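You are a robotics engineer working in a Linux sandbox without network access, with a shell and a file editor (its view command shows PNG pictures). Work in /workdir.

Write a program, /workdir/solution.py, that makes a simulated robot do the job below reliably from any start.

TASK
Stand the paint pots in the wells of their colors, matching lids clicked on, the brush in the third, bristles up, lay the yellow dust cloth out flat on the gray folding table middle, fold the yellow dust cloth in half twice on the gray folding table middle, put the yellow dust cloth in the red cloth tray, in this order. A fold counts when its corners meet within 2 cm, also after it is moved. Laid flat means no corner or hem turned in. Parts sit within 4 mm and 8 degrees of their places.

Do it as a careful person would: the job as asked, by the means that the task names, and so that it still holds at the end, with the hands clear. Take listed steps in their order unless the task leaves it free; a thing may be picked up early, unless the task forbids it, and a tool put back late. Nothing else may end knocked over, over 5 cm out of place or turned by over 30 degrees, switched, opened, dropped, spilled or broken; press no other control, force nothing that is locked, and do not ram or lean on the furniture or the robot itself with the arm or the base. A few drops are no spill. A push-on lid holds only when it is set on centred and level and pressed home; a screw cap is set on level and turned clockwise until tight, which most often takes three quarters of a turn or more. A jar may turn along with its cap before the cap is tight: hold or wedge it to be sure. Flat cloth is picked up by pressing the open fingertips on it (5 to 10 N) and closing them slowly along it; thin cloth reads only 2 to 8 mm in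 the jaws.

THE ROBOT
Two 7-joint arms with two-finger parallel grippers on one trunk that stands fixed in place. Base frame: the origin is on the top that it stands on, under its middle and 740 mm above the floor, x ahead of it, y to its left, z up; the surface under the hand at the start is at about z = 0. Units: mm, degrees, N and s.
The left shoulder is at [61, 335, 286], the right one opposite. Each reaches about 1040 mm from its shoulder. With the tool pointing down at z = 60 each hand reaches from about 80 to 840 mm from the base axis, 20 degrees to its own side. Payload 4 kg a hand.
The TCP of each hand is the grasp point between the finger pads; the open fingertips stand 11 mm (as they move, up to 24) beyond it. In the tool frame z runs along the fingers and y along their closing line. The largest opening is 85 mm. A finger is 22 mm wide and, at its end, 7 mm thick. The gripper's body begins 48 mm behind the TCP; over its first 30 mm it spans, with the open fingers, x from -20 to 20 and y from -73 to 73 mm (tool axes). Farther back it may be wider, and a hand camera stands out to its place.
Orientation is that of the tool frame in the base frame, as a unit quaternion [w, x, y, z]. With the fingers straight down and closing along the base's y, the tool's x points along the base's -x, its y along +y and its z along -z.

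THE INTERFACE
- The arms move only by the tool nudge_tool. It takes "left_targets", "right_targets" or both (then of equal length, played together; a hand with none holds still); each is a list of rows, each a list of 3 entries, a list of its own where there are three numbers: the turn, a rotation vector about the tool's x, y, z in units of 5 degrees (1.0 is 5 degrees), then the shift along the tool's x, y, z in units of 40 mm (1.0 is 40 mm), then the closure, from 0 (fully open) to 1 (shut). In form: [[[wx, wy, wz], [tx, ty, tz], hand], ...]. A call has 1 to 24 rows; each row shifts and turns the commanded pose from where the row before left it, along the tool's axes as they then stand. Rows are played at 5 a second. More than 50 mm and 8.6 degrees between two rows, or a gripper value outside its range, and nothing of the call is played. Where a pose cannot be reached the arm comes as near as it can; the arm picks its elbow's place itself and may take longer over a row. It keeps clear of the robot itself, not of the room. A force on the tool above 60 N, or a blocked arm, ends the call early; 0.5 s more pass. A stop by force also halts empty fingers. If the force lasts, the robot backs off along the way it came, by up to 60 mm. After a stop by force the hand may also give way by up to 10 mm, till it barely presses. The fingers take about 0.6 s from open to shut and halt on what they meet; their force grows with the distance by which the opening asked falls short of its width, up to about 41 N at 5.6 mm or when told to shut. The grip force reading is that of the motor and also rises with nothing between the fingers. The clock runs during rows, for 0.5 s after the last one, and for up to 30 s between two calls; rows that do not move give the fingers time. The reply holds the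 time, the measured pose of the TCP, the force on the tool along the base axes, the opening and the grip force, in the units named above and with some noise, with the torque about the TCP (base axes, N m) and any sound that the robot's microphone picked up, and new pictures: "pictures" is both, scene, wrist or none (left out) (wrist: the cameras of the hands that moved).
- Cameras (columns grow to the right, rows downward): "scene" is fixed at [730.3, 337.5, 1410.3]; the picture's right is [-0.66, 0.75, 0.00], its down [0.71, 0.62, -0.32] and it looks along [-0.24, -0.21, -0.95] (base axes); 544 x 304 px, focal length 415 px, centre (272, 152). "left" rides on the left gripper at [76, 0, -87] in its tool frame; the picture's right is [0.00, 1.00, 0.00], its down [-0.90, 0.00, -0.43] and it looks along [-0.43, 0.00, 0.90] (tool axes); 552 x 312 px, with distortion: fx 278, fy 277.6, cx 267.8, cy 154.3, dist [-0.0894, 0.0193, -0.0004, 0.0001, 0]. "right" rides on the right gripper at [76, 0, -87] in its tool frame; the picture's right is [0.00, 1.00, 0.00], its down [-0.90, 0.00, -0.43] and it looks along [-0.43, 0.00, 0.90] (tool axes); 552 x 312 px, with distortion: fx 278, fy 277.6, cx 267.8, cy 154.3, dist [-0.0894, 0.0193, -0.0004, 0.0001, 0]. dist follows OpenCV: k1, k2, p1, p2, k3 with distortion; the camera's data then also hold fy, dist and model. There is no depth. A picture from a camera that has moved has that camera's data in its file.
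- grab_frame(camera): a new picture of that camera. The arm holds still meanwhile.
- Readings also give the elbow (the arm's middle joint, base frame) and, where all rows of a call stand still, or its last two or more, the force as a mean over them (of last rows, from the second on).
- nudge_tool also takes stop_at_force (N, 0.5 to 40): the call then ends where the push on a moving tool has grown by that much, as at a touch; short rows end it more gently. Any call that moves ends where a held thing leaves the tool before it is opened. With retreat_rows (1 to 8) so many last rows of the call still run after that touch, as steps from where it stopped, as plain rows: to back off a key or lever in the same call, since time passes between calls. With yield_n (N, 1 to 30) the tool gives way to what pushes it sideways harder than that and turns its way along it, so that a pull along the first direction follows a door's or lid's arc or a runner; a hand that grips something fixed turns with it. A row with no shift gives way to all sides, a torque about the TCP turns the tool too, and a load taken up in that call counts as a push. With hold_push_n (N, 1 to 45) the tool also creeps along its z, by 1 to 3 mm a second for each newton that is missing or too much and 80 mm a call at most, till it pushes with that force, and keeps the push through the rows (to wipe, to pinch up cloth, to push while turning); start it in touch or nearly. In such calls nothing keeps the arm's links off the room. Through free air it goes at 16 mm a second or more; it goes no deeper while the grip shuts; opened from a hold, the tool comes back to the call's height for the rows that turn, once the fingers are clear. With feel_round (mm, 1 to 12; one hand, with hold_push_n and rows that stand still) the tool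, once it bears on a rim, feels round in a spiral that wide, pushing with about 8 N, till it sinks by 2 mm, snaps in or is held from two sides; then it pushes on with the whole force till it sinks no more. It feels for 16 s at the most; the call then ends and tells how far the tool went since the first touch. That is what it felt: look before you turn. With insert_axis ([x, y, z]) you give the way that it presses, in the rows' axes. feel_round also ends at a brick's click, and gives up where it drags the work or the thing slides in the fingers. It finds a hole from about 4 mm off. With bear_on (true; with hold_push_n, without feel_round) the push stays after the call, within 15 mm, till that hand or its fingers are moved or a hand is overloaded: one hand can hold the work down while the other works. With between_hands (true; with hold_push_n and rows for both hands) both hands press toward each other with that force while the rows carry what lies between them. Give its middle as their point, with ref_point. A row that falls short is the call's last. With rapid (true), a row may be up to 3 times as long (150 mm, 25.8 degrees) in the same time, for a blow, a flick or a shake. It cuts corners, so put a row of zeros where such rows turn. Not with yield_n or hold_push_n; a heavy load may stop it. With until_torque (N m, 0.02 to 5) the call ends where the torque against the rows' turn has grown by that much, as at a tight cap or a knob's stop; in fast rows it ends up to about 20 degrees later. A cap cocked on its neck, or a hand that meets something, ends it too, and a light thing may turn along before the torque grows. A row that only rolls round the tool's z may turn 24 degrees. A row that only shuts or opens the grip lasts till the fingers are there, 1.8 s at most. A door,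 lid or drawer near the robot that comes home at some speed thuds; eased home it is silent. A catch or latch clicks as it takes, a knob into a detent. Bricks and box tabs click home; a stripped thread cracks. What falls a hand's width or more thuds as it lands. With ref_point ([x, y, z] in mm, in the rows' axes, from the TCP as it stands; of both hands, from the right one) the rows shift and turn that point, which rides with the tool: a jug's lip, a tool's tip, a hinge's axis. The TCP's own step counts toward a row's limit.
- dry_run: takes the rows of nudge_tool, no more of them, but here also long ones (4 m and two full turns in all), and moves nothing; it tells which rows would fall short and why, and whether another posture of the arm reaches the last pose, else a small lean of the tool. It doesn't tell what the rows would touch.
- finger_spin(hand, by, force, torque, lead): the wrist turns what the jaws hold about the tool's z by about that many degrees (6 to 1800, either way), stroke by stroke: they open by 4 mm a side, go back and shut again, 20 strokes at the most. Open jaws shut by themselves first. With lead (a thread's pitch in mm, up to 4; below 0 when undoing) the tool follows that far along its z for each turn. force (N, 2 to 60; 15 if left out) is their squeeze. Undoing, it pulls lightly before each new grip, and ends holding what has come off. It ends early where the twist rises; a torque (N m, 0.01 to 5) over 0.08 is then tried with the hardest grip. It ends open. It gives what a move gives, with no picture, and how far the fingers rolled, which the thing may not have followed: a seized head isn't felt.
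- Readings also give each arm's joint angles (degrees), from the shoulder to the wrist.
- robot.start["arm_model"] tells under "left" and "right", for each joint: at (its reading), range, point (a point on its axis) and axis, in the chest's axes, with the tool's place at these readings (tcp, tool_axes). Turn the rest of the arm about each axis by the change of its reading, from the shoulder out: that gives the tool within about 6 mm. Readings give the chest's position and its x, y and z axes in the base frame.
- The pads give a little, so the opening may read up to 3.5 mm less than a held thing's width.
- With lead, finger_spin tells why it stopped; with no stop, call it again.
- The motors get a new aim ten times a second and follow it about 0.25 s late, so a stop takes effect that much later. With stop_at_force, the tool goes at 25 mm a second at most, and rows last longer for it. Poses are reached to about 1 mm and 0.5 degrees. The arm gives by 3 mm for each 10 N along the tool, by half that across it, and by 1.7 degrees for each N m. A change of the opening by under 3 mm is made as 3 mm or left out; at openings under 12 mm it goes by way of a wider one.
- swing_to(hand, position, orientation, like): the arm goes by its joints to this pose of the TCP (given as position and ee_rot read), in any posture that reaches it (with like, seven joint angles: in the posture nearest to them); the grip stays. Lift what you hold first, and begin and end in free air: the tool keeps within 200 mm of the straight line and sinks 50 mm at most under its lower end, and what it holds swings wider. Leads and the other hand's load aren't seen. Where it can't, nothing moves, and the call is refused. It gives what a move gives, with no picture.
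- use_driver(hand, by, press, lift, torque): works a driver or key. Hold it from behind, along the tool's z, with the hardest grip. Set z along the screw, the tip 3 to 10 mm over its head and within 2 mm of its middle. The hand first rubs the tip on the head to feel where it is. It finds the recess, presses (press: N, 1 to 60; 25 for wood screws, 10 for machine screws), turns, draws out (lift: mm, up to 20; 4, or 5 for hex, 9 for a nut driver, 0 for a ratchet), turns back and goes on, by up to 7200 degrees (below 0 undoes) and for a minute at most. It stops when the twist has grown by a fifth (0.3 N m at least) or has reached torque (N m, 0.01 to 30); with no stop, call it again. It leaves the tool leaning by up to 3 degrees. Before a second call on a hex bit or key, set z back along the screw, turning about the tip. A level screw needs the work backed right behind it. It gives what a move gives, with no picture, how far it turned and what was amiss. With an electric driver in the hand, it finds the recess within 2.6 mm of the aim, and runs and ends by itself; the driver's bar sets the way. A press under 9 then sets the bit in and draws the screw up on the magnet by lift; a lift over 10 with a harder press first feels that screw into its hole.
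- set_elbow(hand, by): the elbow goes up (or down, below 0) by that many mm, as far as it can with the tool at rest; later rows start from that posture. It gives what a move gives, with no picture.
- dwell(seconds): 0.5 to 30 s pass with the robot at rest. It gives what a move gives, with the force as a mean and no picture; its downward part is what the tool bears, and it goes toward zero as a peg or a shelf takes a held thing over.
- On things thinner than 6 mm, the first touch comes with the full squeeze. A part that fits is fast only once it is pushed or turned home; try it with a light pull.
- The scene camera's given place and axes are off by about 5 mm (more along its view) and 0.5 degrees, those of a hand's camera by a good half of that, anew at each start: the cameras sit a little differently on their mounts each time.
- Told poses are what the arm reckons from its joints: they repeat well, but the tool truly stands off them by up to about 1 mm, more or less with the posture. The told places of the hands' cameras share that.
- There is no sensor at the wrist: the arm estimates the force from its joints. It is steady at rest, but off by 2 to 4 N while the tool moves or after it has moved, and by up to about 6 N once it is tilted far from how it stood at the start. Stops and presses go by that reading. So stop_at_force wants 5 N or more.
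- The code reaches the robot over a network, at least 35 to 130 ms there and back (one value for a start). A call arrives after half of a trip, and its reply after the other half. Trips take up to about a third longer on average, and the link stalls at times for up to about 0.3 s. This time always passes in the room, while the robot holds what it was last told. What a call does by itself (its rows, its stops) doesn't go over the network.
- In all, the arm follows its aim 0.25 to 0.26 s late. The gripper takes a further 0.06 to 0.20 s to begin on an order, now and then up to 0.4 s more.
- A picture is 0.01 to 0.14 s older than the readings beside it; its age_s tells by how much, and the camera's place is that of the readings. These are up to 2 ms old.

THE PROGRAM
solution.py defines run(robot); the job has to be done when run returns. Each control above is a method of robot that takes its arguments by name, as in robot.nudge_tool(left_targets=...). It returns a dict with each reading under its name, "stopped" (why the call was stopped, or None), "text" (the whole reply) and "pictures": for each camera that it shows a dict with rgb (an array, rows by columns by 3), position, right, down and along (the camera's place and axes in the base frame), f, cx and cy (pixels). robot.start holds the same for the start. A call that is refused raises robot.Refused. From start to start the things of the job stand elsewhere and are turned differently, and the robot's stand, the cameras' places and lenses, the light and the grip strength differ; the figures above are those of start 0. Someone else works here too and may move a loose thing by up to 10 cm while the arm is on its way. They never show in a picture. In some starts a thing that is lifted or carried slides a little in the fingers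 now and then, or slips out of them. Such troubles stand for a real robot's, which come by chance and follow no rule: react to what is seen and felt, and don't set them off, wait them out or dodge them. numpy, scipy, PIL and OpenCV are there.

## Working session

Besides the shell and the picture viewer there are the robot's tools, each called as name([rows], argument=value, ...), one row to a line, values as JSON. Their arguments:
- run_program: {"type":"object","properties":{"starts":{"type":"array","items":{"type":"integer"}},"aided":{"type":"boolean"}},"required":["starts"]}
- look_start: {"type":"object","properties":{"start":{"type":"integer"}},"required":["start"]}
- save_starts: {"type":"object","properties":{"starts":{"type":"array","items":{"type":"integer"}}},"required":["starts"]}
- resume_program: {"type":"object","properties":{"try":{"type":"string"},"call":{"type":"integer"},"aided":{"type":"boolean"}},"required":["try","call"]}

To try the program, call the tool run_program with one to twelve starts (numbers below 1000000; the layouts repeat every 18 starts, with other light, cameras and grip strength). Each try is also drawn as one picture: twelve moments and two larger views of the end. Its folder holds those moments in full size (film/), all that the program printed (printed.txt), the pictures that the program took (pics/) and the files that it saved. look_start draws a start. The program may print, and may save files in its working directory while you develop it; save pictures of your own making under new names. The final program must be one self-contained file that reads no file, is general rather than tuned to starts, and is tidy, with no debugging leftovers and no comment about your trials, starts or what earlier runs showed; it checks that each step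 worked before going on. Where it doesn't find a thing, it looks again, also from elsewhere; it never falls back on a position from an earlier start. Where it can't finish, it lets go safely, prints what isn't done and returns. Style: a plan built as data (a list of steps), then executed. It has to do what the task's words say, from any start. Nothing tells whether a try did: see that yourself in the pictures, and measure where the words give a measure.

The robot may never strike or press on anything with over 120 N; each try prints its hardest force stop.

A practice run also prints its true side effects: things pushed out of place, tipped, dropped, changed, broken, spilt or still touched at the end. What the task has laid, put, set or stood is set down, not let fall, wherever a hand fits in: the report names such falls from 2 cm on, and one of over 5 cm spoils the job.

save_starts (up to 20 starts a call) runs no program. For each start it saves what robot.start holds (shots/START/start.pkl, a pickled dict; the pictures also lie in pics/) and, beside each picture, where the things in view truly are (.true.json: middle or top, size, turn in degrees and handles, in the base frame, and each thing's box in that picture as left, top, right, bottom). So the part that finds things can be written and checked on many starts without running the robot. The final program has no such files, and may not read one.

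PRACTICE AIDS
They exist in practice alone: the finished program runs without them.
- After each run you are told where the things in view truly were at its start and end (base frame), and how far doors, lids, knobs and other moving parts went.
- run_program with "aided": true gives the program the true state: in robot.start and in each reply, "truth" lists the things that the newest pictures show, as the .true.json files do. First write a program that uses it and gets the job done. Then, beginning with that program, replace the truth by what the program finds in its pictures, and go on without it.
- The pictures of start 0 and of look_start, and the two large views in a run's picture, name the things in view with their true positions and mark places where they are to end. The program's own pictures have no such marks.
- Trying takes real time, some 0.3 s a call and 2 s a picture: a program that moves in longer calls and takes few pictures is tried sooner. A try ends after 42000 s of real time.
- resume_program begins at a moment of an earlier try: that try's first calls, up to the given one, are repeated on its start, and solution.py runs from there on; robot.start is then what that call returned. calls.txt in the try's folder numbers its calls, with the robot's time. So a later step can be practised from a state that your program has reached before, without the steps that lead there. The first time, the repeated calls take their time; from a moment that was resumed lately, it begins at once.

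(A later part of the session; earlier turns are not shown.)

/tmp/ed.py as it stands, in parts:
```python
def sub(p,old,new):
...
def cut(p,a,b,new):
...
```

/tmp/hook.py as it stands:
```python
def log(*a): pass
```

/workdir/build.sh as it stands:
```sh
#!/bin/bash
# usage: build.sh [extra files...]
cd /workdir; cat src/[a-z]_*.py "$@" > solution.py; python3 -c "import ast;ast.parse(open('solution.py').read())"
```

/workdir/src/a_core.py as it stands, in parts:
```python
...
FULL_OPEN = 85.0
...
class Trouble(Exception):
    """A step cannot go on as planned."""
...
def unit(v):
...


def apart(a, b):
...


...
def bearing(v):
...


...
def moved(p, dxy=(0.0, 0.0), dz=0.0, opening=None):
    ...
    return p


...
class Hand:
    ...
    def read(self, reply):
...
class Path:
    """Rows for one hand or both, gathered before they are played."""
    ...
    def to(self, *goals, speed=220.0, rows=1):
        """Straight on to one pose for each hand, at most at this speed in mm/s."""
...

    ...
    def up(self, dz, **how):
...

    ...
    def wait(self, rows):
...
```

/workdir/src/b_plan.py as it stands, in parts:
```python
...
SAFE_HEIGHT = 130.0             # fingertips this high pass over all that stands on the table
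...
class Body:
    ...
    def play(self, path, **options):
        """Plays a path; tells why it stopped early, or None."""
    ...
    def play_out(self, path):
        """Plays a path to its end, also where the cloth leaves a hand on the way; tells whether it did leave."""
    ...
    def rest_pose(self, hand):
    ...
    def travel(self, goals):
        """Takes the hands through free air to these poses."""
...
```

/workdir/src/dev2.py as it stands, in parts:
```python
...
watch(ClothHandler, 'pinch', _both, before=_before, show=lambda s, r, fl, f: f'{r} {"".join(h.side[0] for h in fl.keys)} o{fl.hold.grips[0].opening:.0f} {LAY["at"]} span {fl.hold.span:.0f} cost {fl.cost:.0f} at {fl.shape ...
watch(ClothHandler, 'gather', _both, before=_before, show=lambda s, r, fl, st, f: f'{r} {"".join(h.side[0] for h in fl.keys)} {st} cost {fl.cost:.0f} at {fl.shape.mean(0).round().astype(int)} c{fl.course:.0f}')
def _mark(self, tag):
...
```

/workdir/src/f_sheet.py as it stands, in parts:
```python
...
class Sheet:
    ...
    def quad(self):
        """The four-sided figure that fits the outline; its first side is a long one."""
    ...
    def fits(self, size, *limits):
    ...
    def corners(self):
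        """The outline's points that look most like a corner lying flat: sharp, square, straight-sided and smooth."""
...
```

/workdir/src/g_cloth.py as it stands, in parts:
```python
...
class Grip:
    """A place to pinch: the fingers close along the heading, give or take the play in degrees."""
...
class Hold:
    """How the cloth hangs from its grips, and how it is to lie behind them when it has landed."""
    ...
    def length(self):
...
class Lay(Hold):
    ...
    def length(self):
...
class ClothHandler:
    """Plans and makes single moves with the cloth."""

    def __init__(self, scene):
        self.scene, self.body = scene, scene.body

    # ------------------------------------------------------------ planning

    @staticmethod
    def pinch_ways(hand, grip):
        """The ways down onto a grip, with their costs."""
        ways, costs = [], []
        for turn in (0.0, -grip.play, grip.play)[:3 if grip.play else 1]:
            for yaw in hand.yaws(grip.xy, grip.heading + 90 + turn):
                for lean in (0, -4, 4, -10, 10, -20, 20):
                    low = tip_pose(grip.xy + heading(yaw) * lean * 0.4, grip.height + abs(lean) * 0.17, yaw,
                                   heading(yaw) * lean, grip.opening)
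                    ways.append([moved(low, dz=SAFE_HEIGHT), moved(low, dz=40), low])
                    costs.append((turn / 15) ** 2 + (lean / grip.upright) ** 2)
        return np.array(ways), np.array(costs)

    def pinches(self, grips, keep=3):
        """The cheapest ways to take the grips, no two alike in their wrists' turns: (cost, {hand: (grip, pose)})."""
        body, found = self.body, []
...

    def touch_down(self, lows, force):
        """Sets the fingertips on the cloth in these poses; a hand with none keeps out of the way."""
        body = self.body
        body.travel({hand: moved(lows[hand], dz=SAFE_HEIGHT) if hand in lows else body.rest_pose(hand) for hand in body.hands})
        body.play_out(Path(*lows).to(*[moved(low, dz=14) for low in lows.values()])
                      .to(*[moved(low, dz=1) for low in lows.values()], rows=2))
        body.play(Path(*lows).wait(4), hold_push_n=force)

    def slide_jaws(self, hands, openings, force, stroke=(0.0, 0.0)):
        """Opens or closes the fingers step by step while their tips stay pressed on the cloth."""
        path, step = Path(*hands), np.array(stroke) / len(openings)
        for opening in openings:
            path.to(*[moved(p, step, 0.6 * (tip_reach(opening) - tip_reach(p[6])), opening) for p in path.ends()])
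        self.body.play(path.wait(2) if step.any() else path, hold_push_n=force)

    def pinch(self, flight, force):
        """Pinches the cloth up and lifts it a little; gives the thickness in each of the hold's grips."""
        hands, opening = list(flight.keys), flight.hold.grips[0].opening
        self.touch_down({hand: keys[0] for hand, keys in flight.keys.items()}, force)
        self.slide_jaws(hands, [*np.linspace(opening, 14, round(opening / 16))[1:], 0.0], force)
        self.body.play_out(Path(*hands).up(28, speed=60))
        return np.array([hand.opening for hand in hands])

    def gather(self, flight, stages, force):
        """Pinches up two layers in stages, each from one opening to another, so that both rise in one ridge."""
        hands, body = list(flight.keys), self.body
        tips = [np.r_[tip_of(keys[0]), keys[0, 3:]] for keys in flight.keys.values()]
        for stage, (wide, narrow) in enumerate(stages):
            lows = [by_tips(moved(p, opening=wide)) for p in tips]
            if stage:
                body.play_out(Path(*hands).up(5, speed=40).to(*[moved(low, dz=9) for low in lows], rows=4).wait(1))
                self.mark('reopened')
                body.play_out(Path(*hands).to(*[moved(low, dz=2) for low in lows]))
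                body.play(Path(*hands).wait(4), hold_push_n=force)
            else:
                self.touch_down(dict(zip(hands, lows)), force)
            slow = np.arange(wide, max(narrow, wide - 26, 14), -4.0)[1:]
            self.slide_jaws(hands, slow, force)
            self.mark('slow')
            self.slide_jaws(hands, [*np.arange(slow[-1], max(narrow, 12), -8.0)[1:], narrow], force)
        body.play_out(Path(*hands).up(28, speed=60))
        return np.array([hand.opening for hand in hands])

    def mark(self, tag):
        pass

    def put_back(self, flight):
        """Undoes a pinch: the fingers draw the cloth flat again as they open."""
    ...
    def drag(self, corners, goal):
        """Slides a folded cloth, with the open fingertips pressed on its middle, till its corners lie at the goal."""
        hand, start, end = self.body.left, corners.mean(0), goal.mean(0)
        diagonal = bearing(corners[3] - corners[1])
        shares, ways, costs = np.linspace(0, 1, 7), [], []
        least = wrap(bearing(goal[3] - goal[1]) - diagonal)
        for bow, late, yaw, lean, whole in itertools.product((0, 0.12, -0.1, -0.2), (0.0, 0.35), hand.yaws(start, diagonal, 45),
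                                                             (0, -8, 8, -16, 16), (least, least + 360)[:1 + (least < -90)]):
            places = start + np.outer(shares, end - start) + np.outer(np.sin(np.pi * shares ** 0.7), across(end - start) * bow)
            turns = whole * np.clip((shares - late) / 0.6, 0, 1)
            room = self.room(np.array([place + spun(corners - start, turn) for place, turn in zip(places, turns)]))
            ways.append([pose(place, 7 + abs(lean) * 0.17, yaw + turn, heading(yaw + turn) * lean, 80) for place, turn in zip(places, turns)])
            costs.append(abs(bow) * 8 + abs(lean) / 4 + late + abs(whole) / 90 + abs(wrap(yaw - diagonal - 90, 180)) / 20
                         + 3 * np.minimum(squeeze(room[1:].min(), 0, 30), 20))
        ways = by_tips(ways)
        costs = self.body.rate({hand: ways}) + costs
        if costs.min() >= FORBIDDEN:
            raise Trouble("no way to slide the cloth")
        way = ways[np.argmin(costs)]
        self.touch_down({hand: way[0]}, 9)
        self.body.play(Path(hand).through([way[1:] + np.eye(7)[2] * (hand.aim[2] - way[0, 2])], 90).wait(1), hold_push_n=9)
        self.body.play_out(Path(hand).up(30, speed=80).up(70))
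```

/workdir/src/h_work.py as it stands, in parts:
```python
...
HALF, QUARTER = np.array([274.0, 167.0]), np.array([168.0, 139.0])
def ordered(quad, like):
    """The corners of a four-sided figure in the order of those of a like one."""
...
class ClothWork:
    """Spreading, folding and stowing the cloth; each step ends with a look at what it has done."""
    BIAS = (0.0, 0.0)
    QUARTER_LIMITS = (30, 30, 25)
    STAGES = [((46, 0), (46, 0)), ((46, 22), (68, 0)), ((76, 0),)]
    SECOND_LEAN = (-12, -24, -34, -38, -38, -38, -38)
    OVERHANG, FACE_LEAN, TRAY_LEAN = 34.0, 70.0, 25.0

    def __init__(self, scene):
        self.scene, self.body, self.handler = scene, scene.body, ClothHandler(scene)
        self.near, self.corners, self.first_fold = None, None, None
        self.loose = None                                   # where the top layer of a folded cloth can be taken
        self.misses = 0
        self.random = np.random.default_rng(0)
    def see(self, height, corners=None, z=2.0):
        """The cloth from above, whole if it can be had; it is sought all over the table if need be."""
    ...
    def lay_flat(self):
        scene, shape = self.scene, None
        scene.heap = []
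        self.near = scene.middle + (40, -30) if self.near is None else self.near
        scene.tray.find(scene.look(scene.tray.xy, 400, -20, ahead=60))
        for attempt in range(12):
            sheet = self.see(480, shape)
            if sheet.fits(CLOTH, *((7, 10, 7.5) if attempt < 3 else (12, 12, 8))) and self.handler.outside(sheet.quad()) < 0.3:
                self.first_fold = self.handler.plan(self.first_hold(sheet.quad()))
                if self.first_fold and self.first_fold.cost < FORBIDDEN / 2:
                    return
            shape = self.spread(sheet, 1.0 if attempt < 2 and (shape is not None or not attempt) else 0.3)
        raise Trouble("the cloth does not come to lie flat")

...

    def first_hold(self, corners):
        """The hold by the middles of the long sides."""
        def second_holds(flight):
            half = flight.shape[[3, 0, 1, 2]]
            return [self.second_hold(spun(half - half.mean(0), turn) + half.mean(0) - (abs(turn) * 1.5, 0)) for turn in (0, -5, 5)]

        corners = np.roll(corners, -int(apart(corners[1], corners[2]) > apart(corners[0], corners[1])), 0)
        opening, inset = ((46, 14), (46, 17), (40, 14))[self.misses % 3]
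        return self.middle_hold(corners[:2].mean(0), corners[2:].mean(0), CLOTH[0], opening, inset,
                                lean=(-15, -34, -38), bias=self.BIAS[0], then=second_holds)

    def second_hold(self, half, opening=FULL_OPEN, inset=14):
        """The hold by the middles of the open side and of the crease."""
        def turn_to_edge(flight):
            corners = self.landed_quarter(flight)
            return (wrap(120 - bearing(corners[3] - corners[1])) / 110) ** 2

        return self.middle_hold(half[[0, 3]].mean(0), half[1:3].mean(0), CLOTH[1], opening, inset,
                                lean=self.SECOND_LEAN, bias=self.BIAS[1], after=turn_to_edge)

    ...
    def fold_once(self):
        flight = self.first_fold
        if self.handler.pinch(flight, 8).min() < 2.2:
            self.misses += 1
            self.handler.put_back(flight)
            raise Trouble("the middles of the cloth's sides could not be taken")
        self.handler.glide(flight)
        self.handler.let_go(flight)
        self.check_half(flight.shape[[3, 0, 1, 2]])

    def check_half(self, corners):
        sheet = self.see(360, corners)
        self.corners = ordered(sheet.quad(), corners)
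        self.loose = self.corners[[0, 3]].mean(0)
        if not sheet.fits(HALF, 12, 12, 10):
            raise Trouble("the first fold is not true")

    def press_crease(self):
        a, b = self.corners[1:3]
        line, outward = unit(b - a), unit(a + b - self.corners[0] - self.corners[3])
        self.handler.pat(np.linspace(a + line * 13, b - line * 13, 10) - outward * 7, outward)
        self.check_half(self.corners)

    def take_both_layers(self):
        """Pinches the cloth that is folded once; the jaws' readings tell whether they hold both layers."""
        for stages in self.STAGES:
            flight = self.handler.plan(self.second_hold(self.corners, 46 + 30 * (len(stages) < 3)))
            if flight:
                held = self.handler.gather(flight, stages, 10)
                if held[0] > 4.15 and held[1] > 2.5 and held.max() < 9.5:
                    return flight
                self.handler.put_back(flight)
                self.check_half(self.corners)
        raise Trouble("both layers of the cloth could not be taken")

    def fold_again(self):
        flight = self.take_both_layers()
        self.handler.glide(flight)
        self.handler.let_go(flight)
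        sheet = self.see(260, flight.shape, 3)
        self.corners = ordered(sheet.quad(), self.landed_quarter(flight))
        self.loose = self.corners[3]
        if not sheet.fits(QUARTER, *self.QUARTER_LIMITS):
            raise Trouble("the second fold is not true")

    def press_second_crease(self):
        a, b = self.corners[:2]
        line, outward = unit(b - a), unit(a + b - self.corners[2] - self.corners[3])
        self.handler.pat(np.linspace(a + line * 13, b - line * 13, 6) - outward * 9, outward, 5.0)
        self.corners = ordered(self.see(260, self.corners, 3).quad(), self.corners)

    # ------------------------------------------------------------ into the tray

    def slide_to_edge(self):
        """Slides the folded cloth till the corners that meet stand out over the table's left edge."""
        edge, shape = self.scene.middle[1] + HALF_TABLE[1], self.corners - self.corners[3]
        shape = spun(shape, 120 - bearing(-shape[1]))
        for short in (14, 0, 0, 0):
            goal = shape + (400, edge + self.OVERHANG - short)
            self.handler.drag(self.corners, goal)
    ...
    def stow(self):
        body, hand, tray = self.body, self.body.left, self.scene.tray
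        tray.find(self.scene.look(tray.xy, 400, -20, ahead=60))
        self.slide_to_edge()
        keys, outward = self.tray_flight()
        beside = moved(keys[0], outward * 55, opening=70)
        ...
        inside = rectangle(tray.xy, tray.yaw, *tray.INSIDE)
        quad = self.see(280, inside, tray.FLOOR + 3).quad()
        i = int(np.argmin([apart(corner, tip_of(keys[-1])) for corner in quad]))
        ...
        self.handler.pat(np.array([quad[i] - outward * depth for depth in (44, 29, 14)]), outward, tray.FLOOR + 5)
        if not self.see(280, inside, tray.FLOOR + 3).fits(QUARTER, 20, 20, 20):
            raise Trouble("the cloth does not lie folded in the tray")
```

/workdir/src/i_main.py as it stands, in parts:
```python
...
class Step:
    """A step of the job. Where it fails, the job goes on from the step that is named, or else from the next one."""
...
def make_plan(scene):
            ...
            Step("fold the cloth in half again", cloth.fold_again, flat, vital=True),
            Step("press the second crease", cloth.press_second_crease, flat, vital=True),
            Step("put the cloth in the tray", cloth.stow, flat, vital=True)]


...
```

```bash
cd /workdir; cp -r src old/src_022; cat /tmp/ed.py; cat > /tmp/e1.py <<'E'
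exec(open('/tmp/ed.py').read())
g='src/g_cloth.py'; h='src/h_work.py'; m='src/i_main.py'
cut(g,'    def touch_down(self','    def slide_jaws(','''    def hover(self, lows):
        """Brings the fingertips just over these poses; a hand with none keeps out of the way."""
        body = self.body
        body.travel({hand: moved(lows[hand], dz=SAFE_HEIGHT) if hand in lows else body.rest_pose(hand) for hand in body.hands})
        body.play_out(Path(*lows).to(*[moved(low, dz=14) for low in lows.values()]))

    def press(self, hands, force):
        """Sets the hovering fingertips on the cloth."""
        self.body.play_out(Path(*hands).up(-13, rows=2))
        self.body.play(Path(*hands).wait(4), hold_push_n=force)

''')
sub(g,'''        self.touch_down({hand: keys[0] for hand, keys in flight.keys.items()}, force)
''','''        self.hover({hand: keys[0] for hand, keys in flight.keys.items()})
        self.press(hands, force)
''')
cut(g,'    def gather(self','    def mark(','''    def gather(self, flight, force):
        """Pinches up two layers. The crease goes first: the ridge that it raises runs on through both to the open side."""
        hands, opening = list(flight.keys), flight.hold.grips[0].opening
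        self.hover({hand: keys[0] for hand, keys in flight.keys.items()})
        for hand in hands[::-1]:
            self.press([hand], force)
            self.slide_jaws([hand], np.linspace(opening, 24, round(opening / 17))[1:], force)
            self.mark('seed')
        self.slide_jaws(hands, (14, 0), force)
        self.body.play_out(Path(*hands).up(28, speed=60))
        return np.array([hand.opening for hand in hands])

''')
sub(g,'''        self.touch_down({hand: way[0]}, 9)
''','''        self.hover({hand: way[0]})
        self.press([hand], 9)
''')
sub(h,'''    QUARTER_LIMITS = (30, 30, 25)
    STAGES = [((46, 0), (46, 0)), ((46, 22), (68, 0)), ((76, 0),)]
''','''    QUARTER_LIMITS = (12, 12, 10)
    GATHER = (85, 16, 16)
''')
cut(h,'    @staticmethod\n    def middle_hold','    def first_hold','''    @staticmethod
    def middle_hold(a, b, length, opening, insets, **how):
        """The hold by the two ends of a line across the middle of a cloth of this length."""
        line = unit(b - a)
        grips = [Grip(xy, bearing(line) + 90, opening, upright=7) for xy in (a + line * insets[0], b - line * insets[1])]
        return Hold(grips, apart(a, b) - sum(insets) - 2, (length - opening) / 2, opening / 2 - 4, apart(a, b), **how)

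''')
sub(h,'CLOTH[0], opening, inset,','CLOTH[0], opening, (inset, inset),')
sub(h,'def second_hold(self, half, opening=FULL_OPEN, inset=14):','def second_hold(self, half):')
sub(h,'CLOTH[1], opening, inset,','CLOTH[1], self.GATHER[0], (self.GATHER[1], 14),')
cut(h,'    def take_both_layers','    def fold_again','''    def take_both_layers(self):
        """Pinches the cloth that is folded once; the jaws' readings tell whether they hold both layers."""
        for _ in range(2):
            flight = self.handler.plan(self.second_hold(self.corners))
            if flight:
                held = self.handler.gather(flight, self.GATHER[2])
                if held.min() > 2.8 and held.max() < 9.5:
                    return flight
                self.handler.put_back(flight)
                self.check_half(self.corners, 30)
        raise Trouble("both layers of the cloth could not be taken")

''')
cut(h,'    def check_half','    def press_crease','''    def check_half(self, corners, limit):
        sheet = self.see(360, corners)
        self.corners = ordered(sheet.quad(), corners)
        self.loose = self.corners[[0, 3]].mean(0)
        if not sheet.fits(HALF, max(12, limit), 12, limit):
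            raise Trouble("the first fold is not true")

''')
sub(h,'self.check_half(flight.shape[[3, 0, 1, 2]])','self.check_half(flight.shape[[3, 0, 1, 2]], 16)')
sub(h,'''outward * 7, outward)
        self.check_half(self.corners)''','''outward * 7, outward)
        self.check_half(self.corners, 10)''')
cut(h,'    def press_second_crease','    # ------------------------------------------------------------ into the tray','')
cut(h,'''        quad = self.see(280, inside, tray.FLOOR + 3).quad()''','''        if not self.see(280, inside''','')
sub(h,'(7, 10, 7.5) if attempt < 3 else (12, 12, 8)','(5.5, 10, 7.5) if attempt < 4 else (8, 12, 8)')
sub(m,'''            Step("press the second crease", cloth.press_second_crease, flat, vital=True),
''','')
d='src/dev2.py'
sub(d,"lambda s, r, fl, st, f: f'{r} {\"\".join(h.side[0] for h in fl.keys)} {st} cost","lambda s, r, fl, f: f'{r} {\"\".join(h.side[0] for h in fl.keys)} o{fl.hold.grips[0].opening} cost")
E
python3 /tmp/e1.py; cat > src/x12.py <<'E'
LIST = [36, 39, 40, 41, 42, 43, 44, 47, 49, 51, 52, 46]
CAP = 340
def vary(V):
    ClothWork.GATHER = ((85, 16, 16), (85, 23, 16), (54, 16, 16))[V % 3]
    log('VARIANT', ClothWork.GATHER)
_plan = make_plan
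def make_plan(scene):
    plan = _plan(scene)
    return plan[:1] + plan[6:]
E
cat /tmp/t_dev.py; ./build.sh /tmp/hook.py; timeout 500 python3 t_fake.py 0 3 4 5 6 7 8 11 13 15 16 2>&1 | tail -30
```

```text
def sub(p,old,new):
    s=open(p).read(); assert s.count(old)==1,(p,s.count(old),old[:70]); open(p,'w').write(s.replace(old,new))
def cut(p,a,b,new):
    s=open(p).read(); assert s.count(a)==1,(p,s.count(a),a); i=s.index(a); j=s.index(b,i) if b else len(s); open(p,'w').write(s[:i]+new+s[j:])
import sys,os
sys.path.insert(0,'/workdir')
src=open('/workdir/t_fake.py').read().replace("src=open('solution.py').read()","src=open('solution.py').read()").replace("b=Body(r);","os.chdir('/tmp/fk'); b=Body(M['spied'](r));").replace("sc.shoot=V","sc.shoot=lambda:(b.robot.grab_frame('left'),V())[1]")
os.makedirs('/tmp/fk',exist_ok=True)
exec(src)
Traceback (most recent call last):
  File "/workdir/t_fake.py", line 56, in <module>
    for f in (W.lay_flat,W.fold_once,W.press_crease,W.fold_again,W.press_second_crease,W.stow): f()
                                                                 ^^^^^^^^^^^^^^^^^^^^^
AttributeError: 'ClothWork' object has no attribute 'press_second_crease'
```

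```bash
cd /workdir; sed -i 's/W.press_second_crease,//' t_fake.py; cat t_fake.py | sed -n 1,70p; timeout 550 python3 t_fake.py 0 3 4 5 6 7 8 11 13 15 16 2>&1 | tail -30
```

```text
import sys,os,time,pickle
os.environ['OMP_NUM_THREADS']='1'
import lib,numpy as np,cv2
from fake import Fake
src=open('solution.py').read()
HV={}
for L,items in pickle.load(open('heaps.pk','rb')).items():
    v=lib.View.__new__(lib.View); v.__dict__=items[0][1]; HV[L]=v
for n in map(int,sys.argv[1:]):
    M={}; exec(src,M); globals().update({k:v for k,v in M.items() if k in 'Body Scene ClothWork ClothHandler rectangle spun Trouble table_top Sheet Corner bearing unit tip_of apart'.split()})
    r=Fake(n,M); b=Body(r); sc=Scene(b); T=r.T; hc=np.array(T['pot holder']['centre'][:2]); sc.middle=hc-(400,34); b.table=table_top(sc.middle[1]+450)
    sc.holder.xy=hc; sc.tray.xy=np.array(T['red cloth tray']['centre'][:2]); sc.tray.yaw=T['red cloth tray']['yaw']; sc.tray.find=lambda *a:True
    for p in sc.parts.values(): p.xy=sc.holder.well(p.colour); p.foot=47 if 'lid' in p.name else 5
    st=dict(poly=None,lays=0,t=time.time()); hv=HV.get(n%18); C=np.array(T['yellow dust cloth']['own_corners'])[:,:2]; LAYS=int(os.environ.get('LAYS',1))
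    if hv is None: st['poly']=C
    class V:
        def plan(s,z,centre,reach,step):
            if st['poly'] is None: return hv.plan(z,centre,reach,step)
            line=np.arange(-reach,reach+.5); g=np.stack(np.meshgrid(centre[0]+line,centre[1]+line,indexing='ij'),-1); m=np.zeros(g.shape[:2],'u1')
            cv2.fillPoly(m,[np.round(st['poly']-g[0,0])[:,::-1].astype('i4')],1)
            return g,(m[...,None]*np.array([0,.24,-1.3])).astype('f4'),np.ones(m.shape,bool)
    sc.shoot=V
    W=ClothWork(sc); H=W.handler; glide,drag,pinch,tf=H.glide,H.drag,H.pinch,W.tray_flight; out=[]
    def _glide(p):
        glide(p); Q=p.shape; h=p.hold
        if h.body is None: st['poly']=rectangle(Q.mean(0),p.course,h.length+4,h.width)
        elif len(h.grips)==2:
            w=272 if h.width<300 else 332; P=rectangle(Q.mean(0),p.course,604-w,w); st['lays']+=1
            if st['lays']<LAYS or h.span<235: P=np.vstack([P[0]+(P[3]-P[0])*.1,P[0]+(P[1]-P[0])*.15,P[1:]])
            st['poly']=P
        else: st['poly']=np.array([(Q[0]+Q[1])/2,Q[0]*.4+Q[3]*.6,(Q[2]+Q[3])/2,Q[1]*.6+Q[2]*.4])
    def _pinch(p,force):
        hold=p.hold; k='fold' if hold.body is None else f'{len(hold.grips)}c s{hold.span:.0f}'
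        at=''.join(f' {np.argmin(d)}@{d.min():.0f}' for g in hold.grips for d in [np.linalg.norm(C-g.xy,axis=1)]) if st['poly'] is None else ''
        out.append(f"{k}{at}: {p.cost:.0f} at {p.shape.mean(0).round().astype(int)} c{p.course:.0f} o{H.outside(p.shape):.2f} {time.time()-st['t']:.0f}s"); st['t']=time.time()
        pinch(p,force); return np.array([5.,5.])
    gather=H.gather
    def _gather(p,st,f): out.append(f"fold2: {p.cost:.0f} at {p.shape.mean(0).round().astype(int)} c{p.course:.0f}"); gather(p,st,f); return np.array([5.,5.])
    H.gather=_gather
    def _drag(c,g): drag(c,g); st['poly']=g
    def _tf():
        k,o=tf(); st['poly']=rectangle(sc.tray.xy,sc.tray.yaw,168,139); out.append(f'tray:{b.rate({b.left:k[None]})[0]:.0f}'); return k,o
    H.glide,H.pinch,H.drag,W.tray_flight=_glide,_pinch,_drag,_tf
    sw=r.swing_to
    def _sw(**k):
        f=sys._getframe(2); names=[]; g=f.f_locals.get('goals'); hs=f.f_locals['self'].hands
        while f and len(names)<5: names.append(f.f_code.co_name); f=f.f_back
        out.append('SWING'+(f"\n {k['hand']} {names[2:]} from {[(h.aim[:6].round().astype(int).tolist(),np.degrees(h.joints).round().astype(int).tolist()) for h in hs]} to {[(h.side,p[:6].round().astype(int).tolist()) for h,p in g.items()]}\n" if os.environ.get('V') else '')); return sw(**k)
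    r.swing_to=_sw; pat=H.pat
    def _pat(*a):
        t=r.r['clock']; pat(*a)
        if t==r.r['clock']: out.append('NOPAT')
        elif len(a[0]) not in (10,6,3): out.append('split')
    H.pat=_pat
    try:
        for f in (W.lay_flat,W.fold_once,W.press_crease,W.fold_again,W.stow): f()
    except M['Trouble'] as t: out.append(f'TROUBLE {t}')
    print(n,'' if hv else '(true)',sc.middle.astype(int),round(r.r['clock']),'s |',' | '.join(out),flush=True)
Traceback (most recent call last):
  File "/workdir/t_fake.py", line 56, in <module>
    for f in (W.lay_flat,W.fold_once,W.press_crease,W.fold_again,W.stow): f()
                                                                          ~^^
  File "<string>", line 2140, in fold_again
  File "<string>", line 2132, in take_both_layers
TypeError: _gather() missing 1 required positional argument: 'f'
```

```bash
cd /workdir; sed -i 's/def _gather(p,st,f)/def _gather(p,f)/; s/gather(p,st,f)/gather(p,f)/' t_fake.py; (timeout 550 python3 t_fake.py 0 3 4 5 6 7 > /tmp/a.txt 2>&1 &  timeout 550 python3 t_fake.py 8 11 13 15 16 10 > /tmp/b.txt 2>&1; wait); cat /tmp/a.txt /tmp/b.txt; ./build.sh src/dev.py src/x12.py src/dev2.py; rm -f /tmp/fk/*; timeout 300 python3 /tmp/t_dev.py 3 | tail -3; grep -E "EV|CRASH" /tmp/fk/log.txt | cut -c1-120 | tail
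```

```text
0  [200 100] 234 s | 2c s243 2@25 3@34: 4 at [230 100] c-45 o0.03 7s | fold: 2 at [240  70] c-15 o0.00 8s | fold2: 2 at [240 130] c-105 | tray:1
3  [250  50] 323 s | 2c s161 2@35 3@62: 6 at [230  80] c-45 o0.03 7s | 2c s243: 9 at [270  50] c60 o0.01 6s | 2c s243: 5 at [270  50] c75 o0.00 10s | fold: 2 at [250  50] c-30 o0.00 7s | fold2: 2 at [270  50] c-75 | tray:0
4  [200 150] 301 s | 2c s191 2@34 3@72: 7 at [250 120] c-45 o0.06 6s | 2c s243: 8 at [210 120] c120 o0.03 6s | fold: 3 at [280 150] c-15 o0.00 5s | fold2: 3 at [220 150] c-60 | tray:2
5  [250  50] 285 s | 2c s191 2@36 3@32: 6 at [270  50] c-60 o0.01 5s | 2c s243: 1 at [270  50] c105 o0.00 7s | fold: 1 at [270  20] c-30 o0.00 6s | fold2: 1 at [270  50] c-75 | tray:0
6  [200 150] 255 s | 2c s243 2@32 3@31: 4 at [230 120] c-45 o0.05 6s | fold: 2 at [280 150] c-15 o0.00 6s | fold2: 3 at [220 150] c-60 | tray:0
7  [200 150] 288 s | 2c s173 2@6 3@35: 5 at [270 120] c-90 o0.01 16s | 2c s243: 4 at [230 120] c-45 o0.05 7s | fold: 2 at [280 150] c-15 o0.00 6s | fold2: 3 at [220 150] c-60 | tray:0
8  [200 100] 239 s | 2c s243 2@33 3@34: 4 at [230 100] c-45 o0.03 7s | fold: 2 at [240  70] c-15 o0.00 7s | fold2: 2 at [240 130] c-105 | tray:0
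11  [250 150] 239 s | 2c s243 2@33 3@35: 7 at [270 180] c-30 o0.03 5s | fold: 2 at [270 120] c-15 o0.00 7s | fold2: 1 at [270 150] c-75 | tray:0
13  [250  50] 271 s | 2c s191 2@58 3@32: 1 at [250  50] c-60 o0.01 7s | 2c s243: 2 at [270  50] c90 o0.00 8s | fold: 1 at [270  20] c-30 o0.00 7s | fold2: 1 at [270  50] c-75 | tray:0
15  [200 150] 258 s | 2c s243 2@36 3@32: 8 at [210 120] c-45 o0.04 7s | fold: 5 at [280 180] c-15 o0.00 6s | fold2: 4 at [220 150] c-60 | tray:0
16  [200 100] 236 s | 2c s243 2@34 3@22: 5 at [230 130] c-45 o0.05 6s | fold: 2 at [240  70] c-15 o0.00 7s | fold2: 2 at [240 130] c-105 | tray:0
10  [250 100] 233 s | 2c s243 2@33 3@34: 1 at [250 100] c-45 o0.01 7s | fold: 1 at [270  70] c-15 o0.00 7s | fold2: 1 at [270 100] c-75 | tray:0
3  [250  50] 323 s | 2c s161 2@35 3@62: 6 at [230  80] c-45 o0.03 7s | 2c s243: 9 at [270  50] c60 o0.01 5s | 2c s243: 5 at [270  50] c75 o0.00 8s | fold: 2 at [250  50] c-30 o0.00 6s | fold2: 2 at [270  50] c-75 | tray:0
EV 284 see [167,136,167,136] worst 1 | n28 open 0.32 top 71 z [1,1,2,36] 03:138 12:152 01:134 23:201 02:177 13:249
EV 292 drag  
EV 295 see [167,136,167,136] worst 1 | n29 open 0.32 top 71 z [1,1,2,36] 03:138 12:152 01:134 23:201 02:177 13:249
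EV stow [70.0]  | n30 open 0.32 top 71 z [1,1,2,36] 03:138 12:152 01:134 23:201 02:177 13:249
EV stow [3.0]  | n31 open 0.32 top 71 z [1,1,2,36] 03:138 12:152 01:134 23:201 02:177 13:249
EV stow [3.0]  | n32 open 0.32 top 71 z [1,1,2,36] 03:138 12:152 01:134 23:201 02:177 13:249
EV stow [3.0]  | n33 open 0.32 top 71 z [1,1,2,36] 03:138 12:152 01:134 23:201 02:177 13:249
EV stow [32.0]  | n34 open 0.32 top 71 z [1,1,2,36] 03:138 12:152 01:134 23:201 02:177 13:249
EV stow [32.0]  | n35 open 0.32 top 71 z [1,1,2,36] 03:138 12:152 01:134 23:201 02:177 13:249
EV 323 see [168,139,168,139] worst 1 | n36 open 0.32 top 71 z [1,1,2,36] 03:138 12:152 01:134 23:201 02:177 13:249rm: cannot remove '/tmp/fk/x_start12': Is a directory
rm: cannot remove '/tmp/fk/x_start120': Is a directory
rm: cannot remove '/tmp/fk/x_start138': Is a directory
rm: cannot remove '/tmp/fk/x_start156': Is a directory
rm: cannot remove '/tmp/fk/x_start174': Is a directory
rm: cannot remove '/tmp/fk/x_start192': Is a directory
rm: cannot remove '/tmp/fk/x_start210': Is a directory
rm: cannot remove '/tmp/fk/x_start28': Is a directory
rm: cannot remove '/tmp/fk/x_start46': Is a directory
rm: cannot remove '/tmp/fk/x_start48': Is a directory
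rm: cannot remove '/tmp/fk/x_start6': Is a directory
rm: cannot remove '/tmp/fk/x_start64': Is a directory
rm: cannot remove '/tmp/fk/x_start84': Is a directory
```

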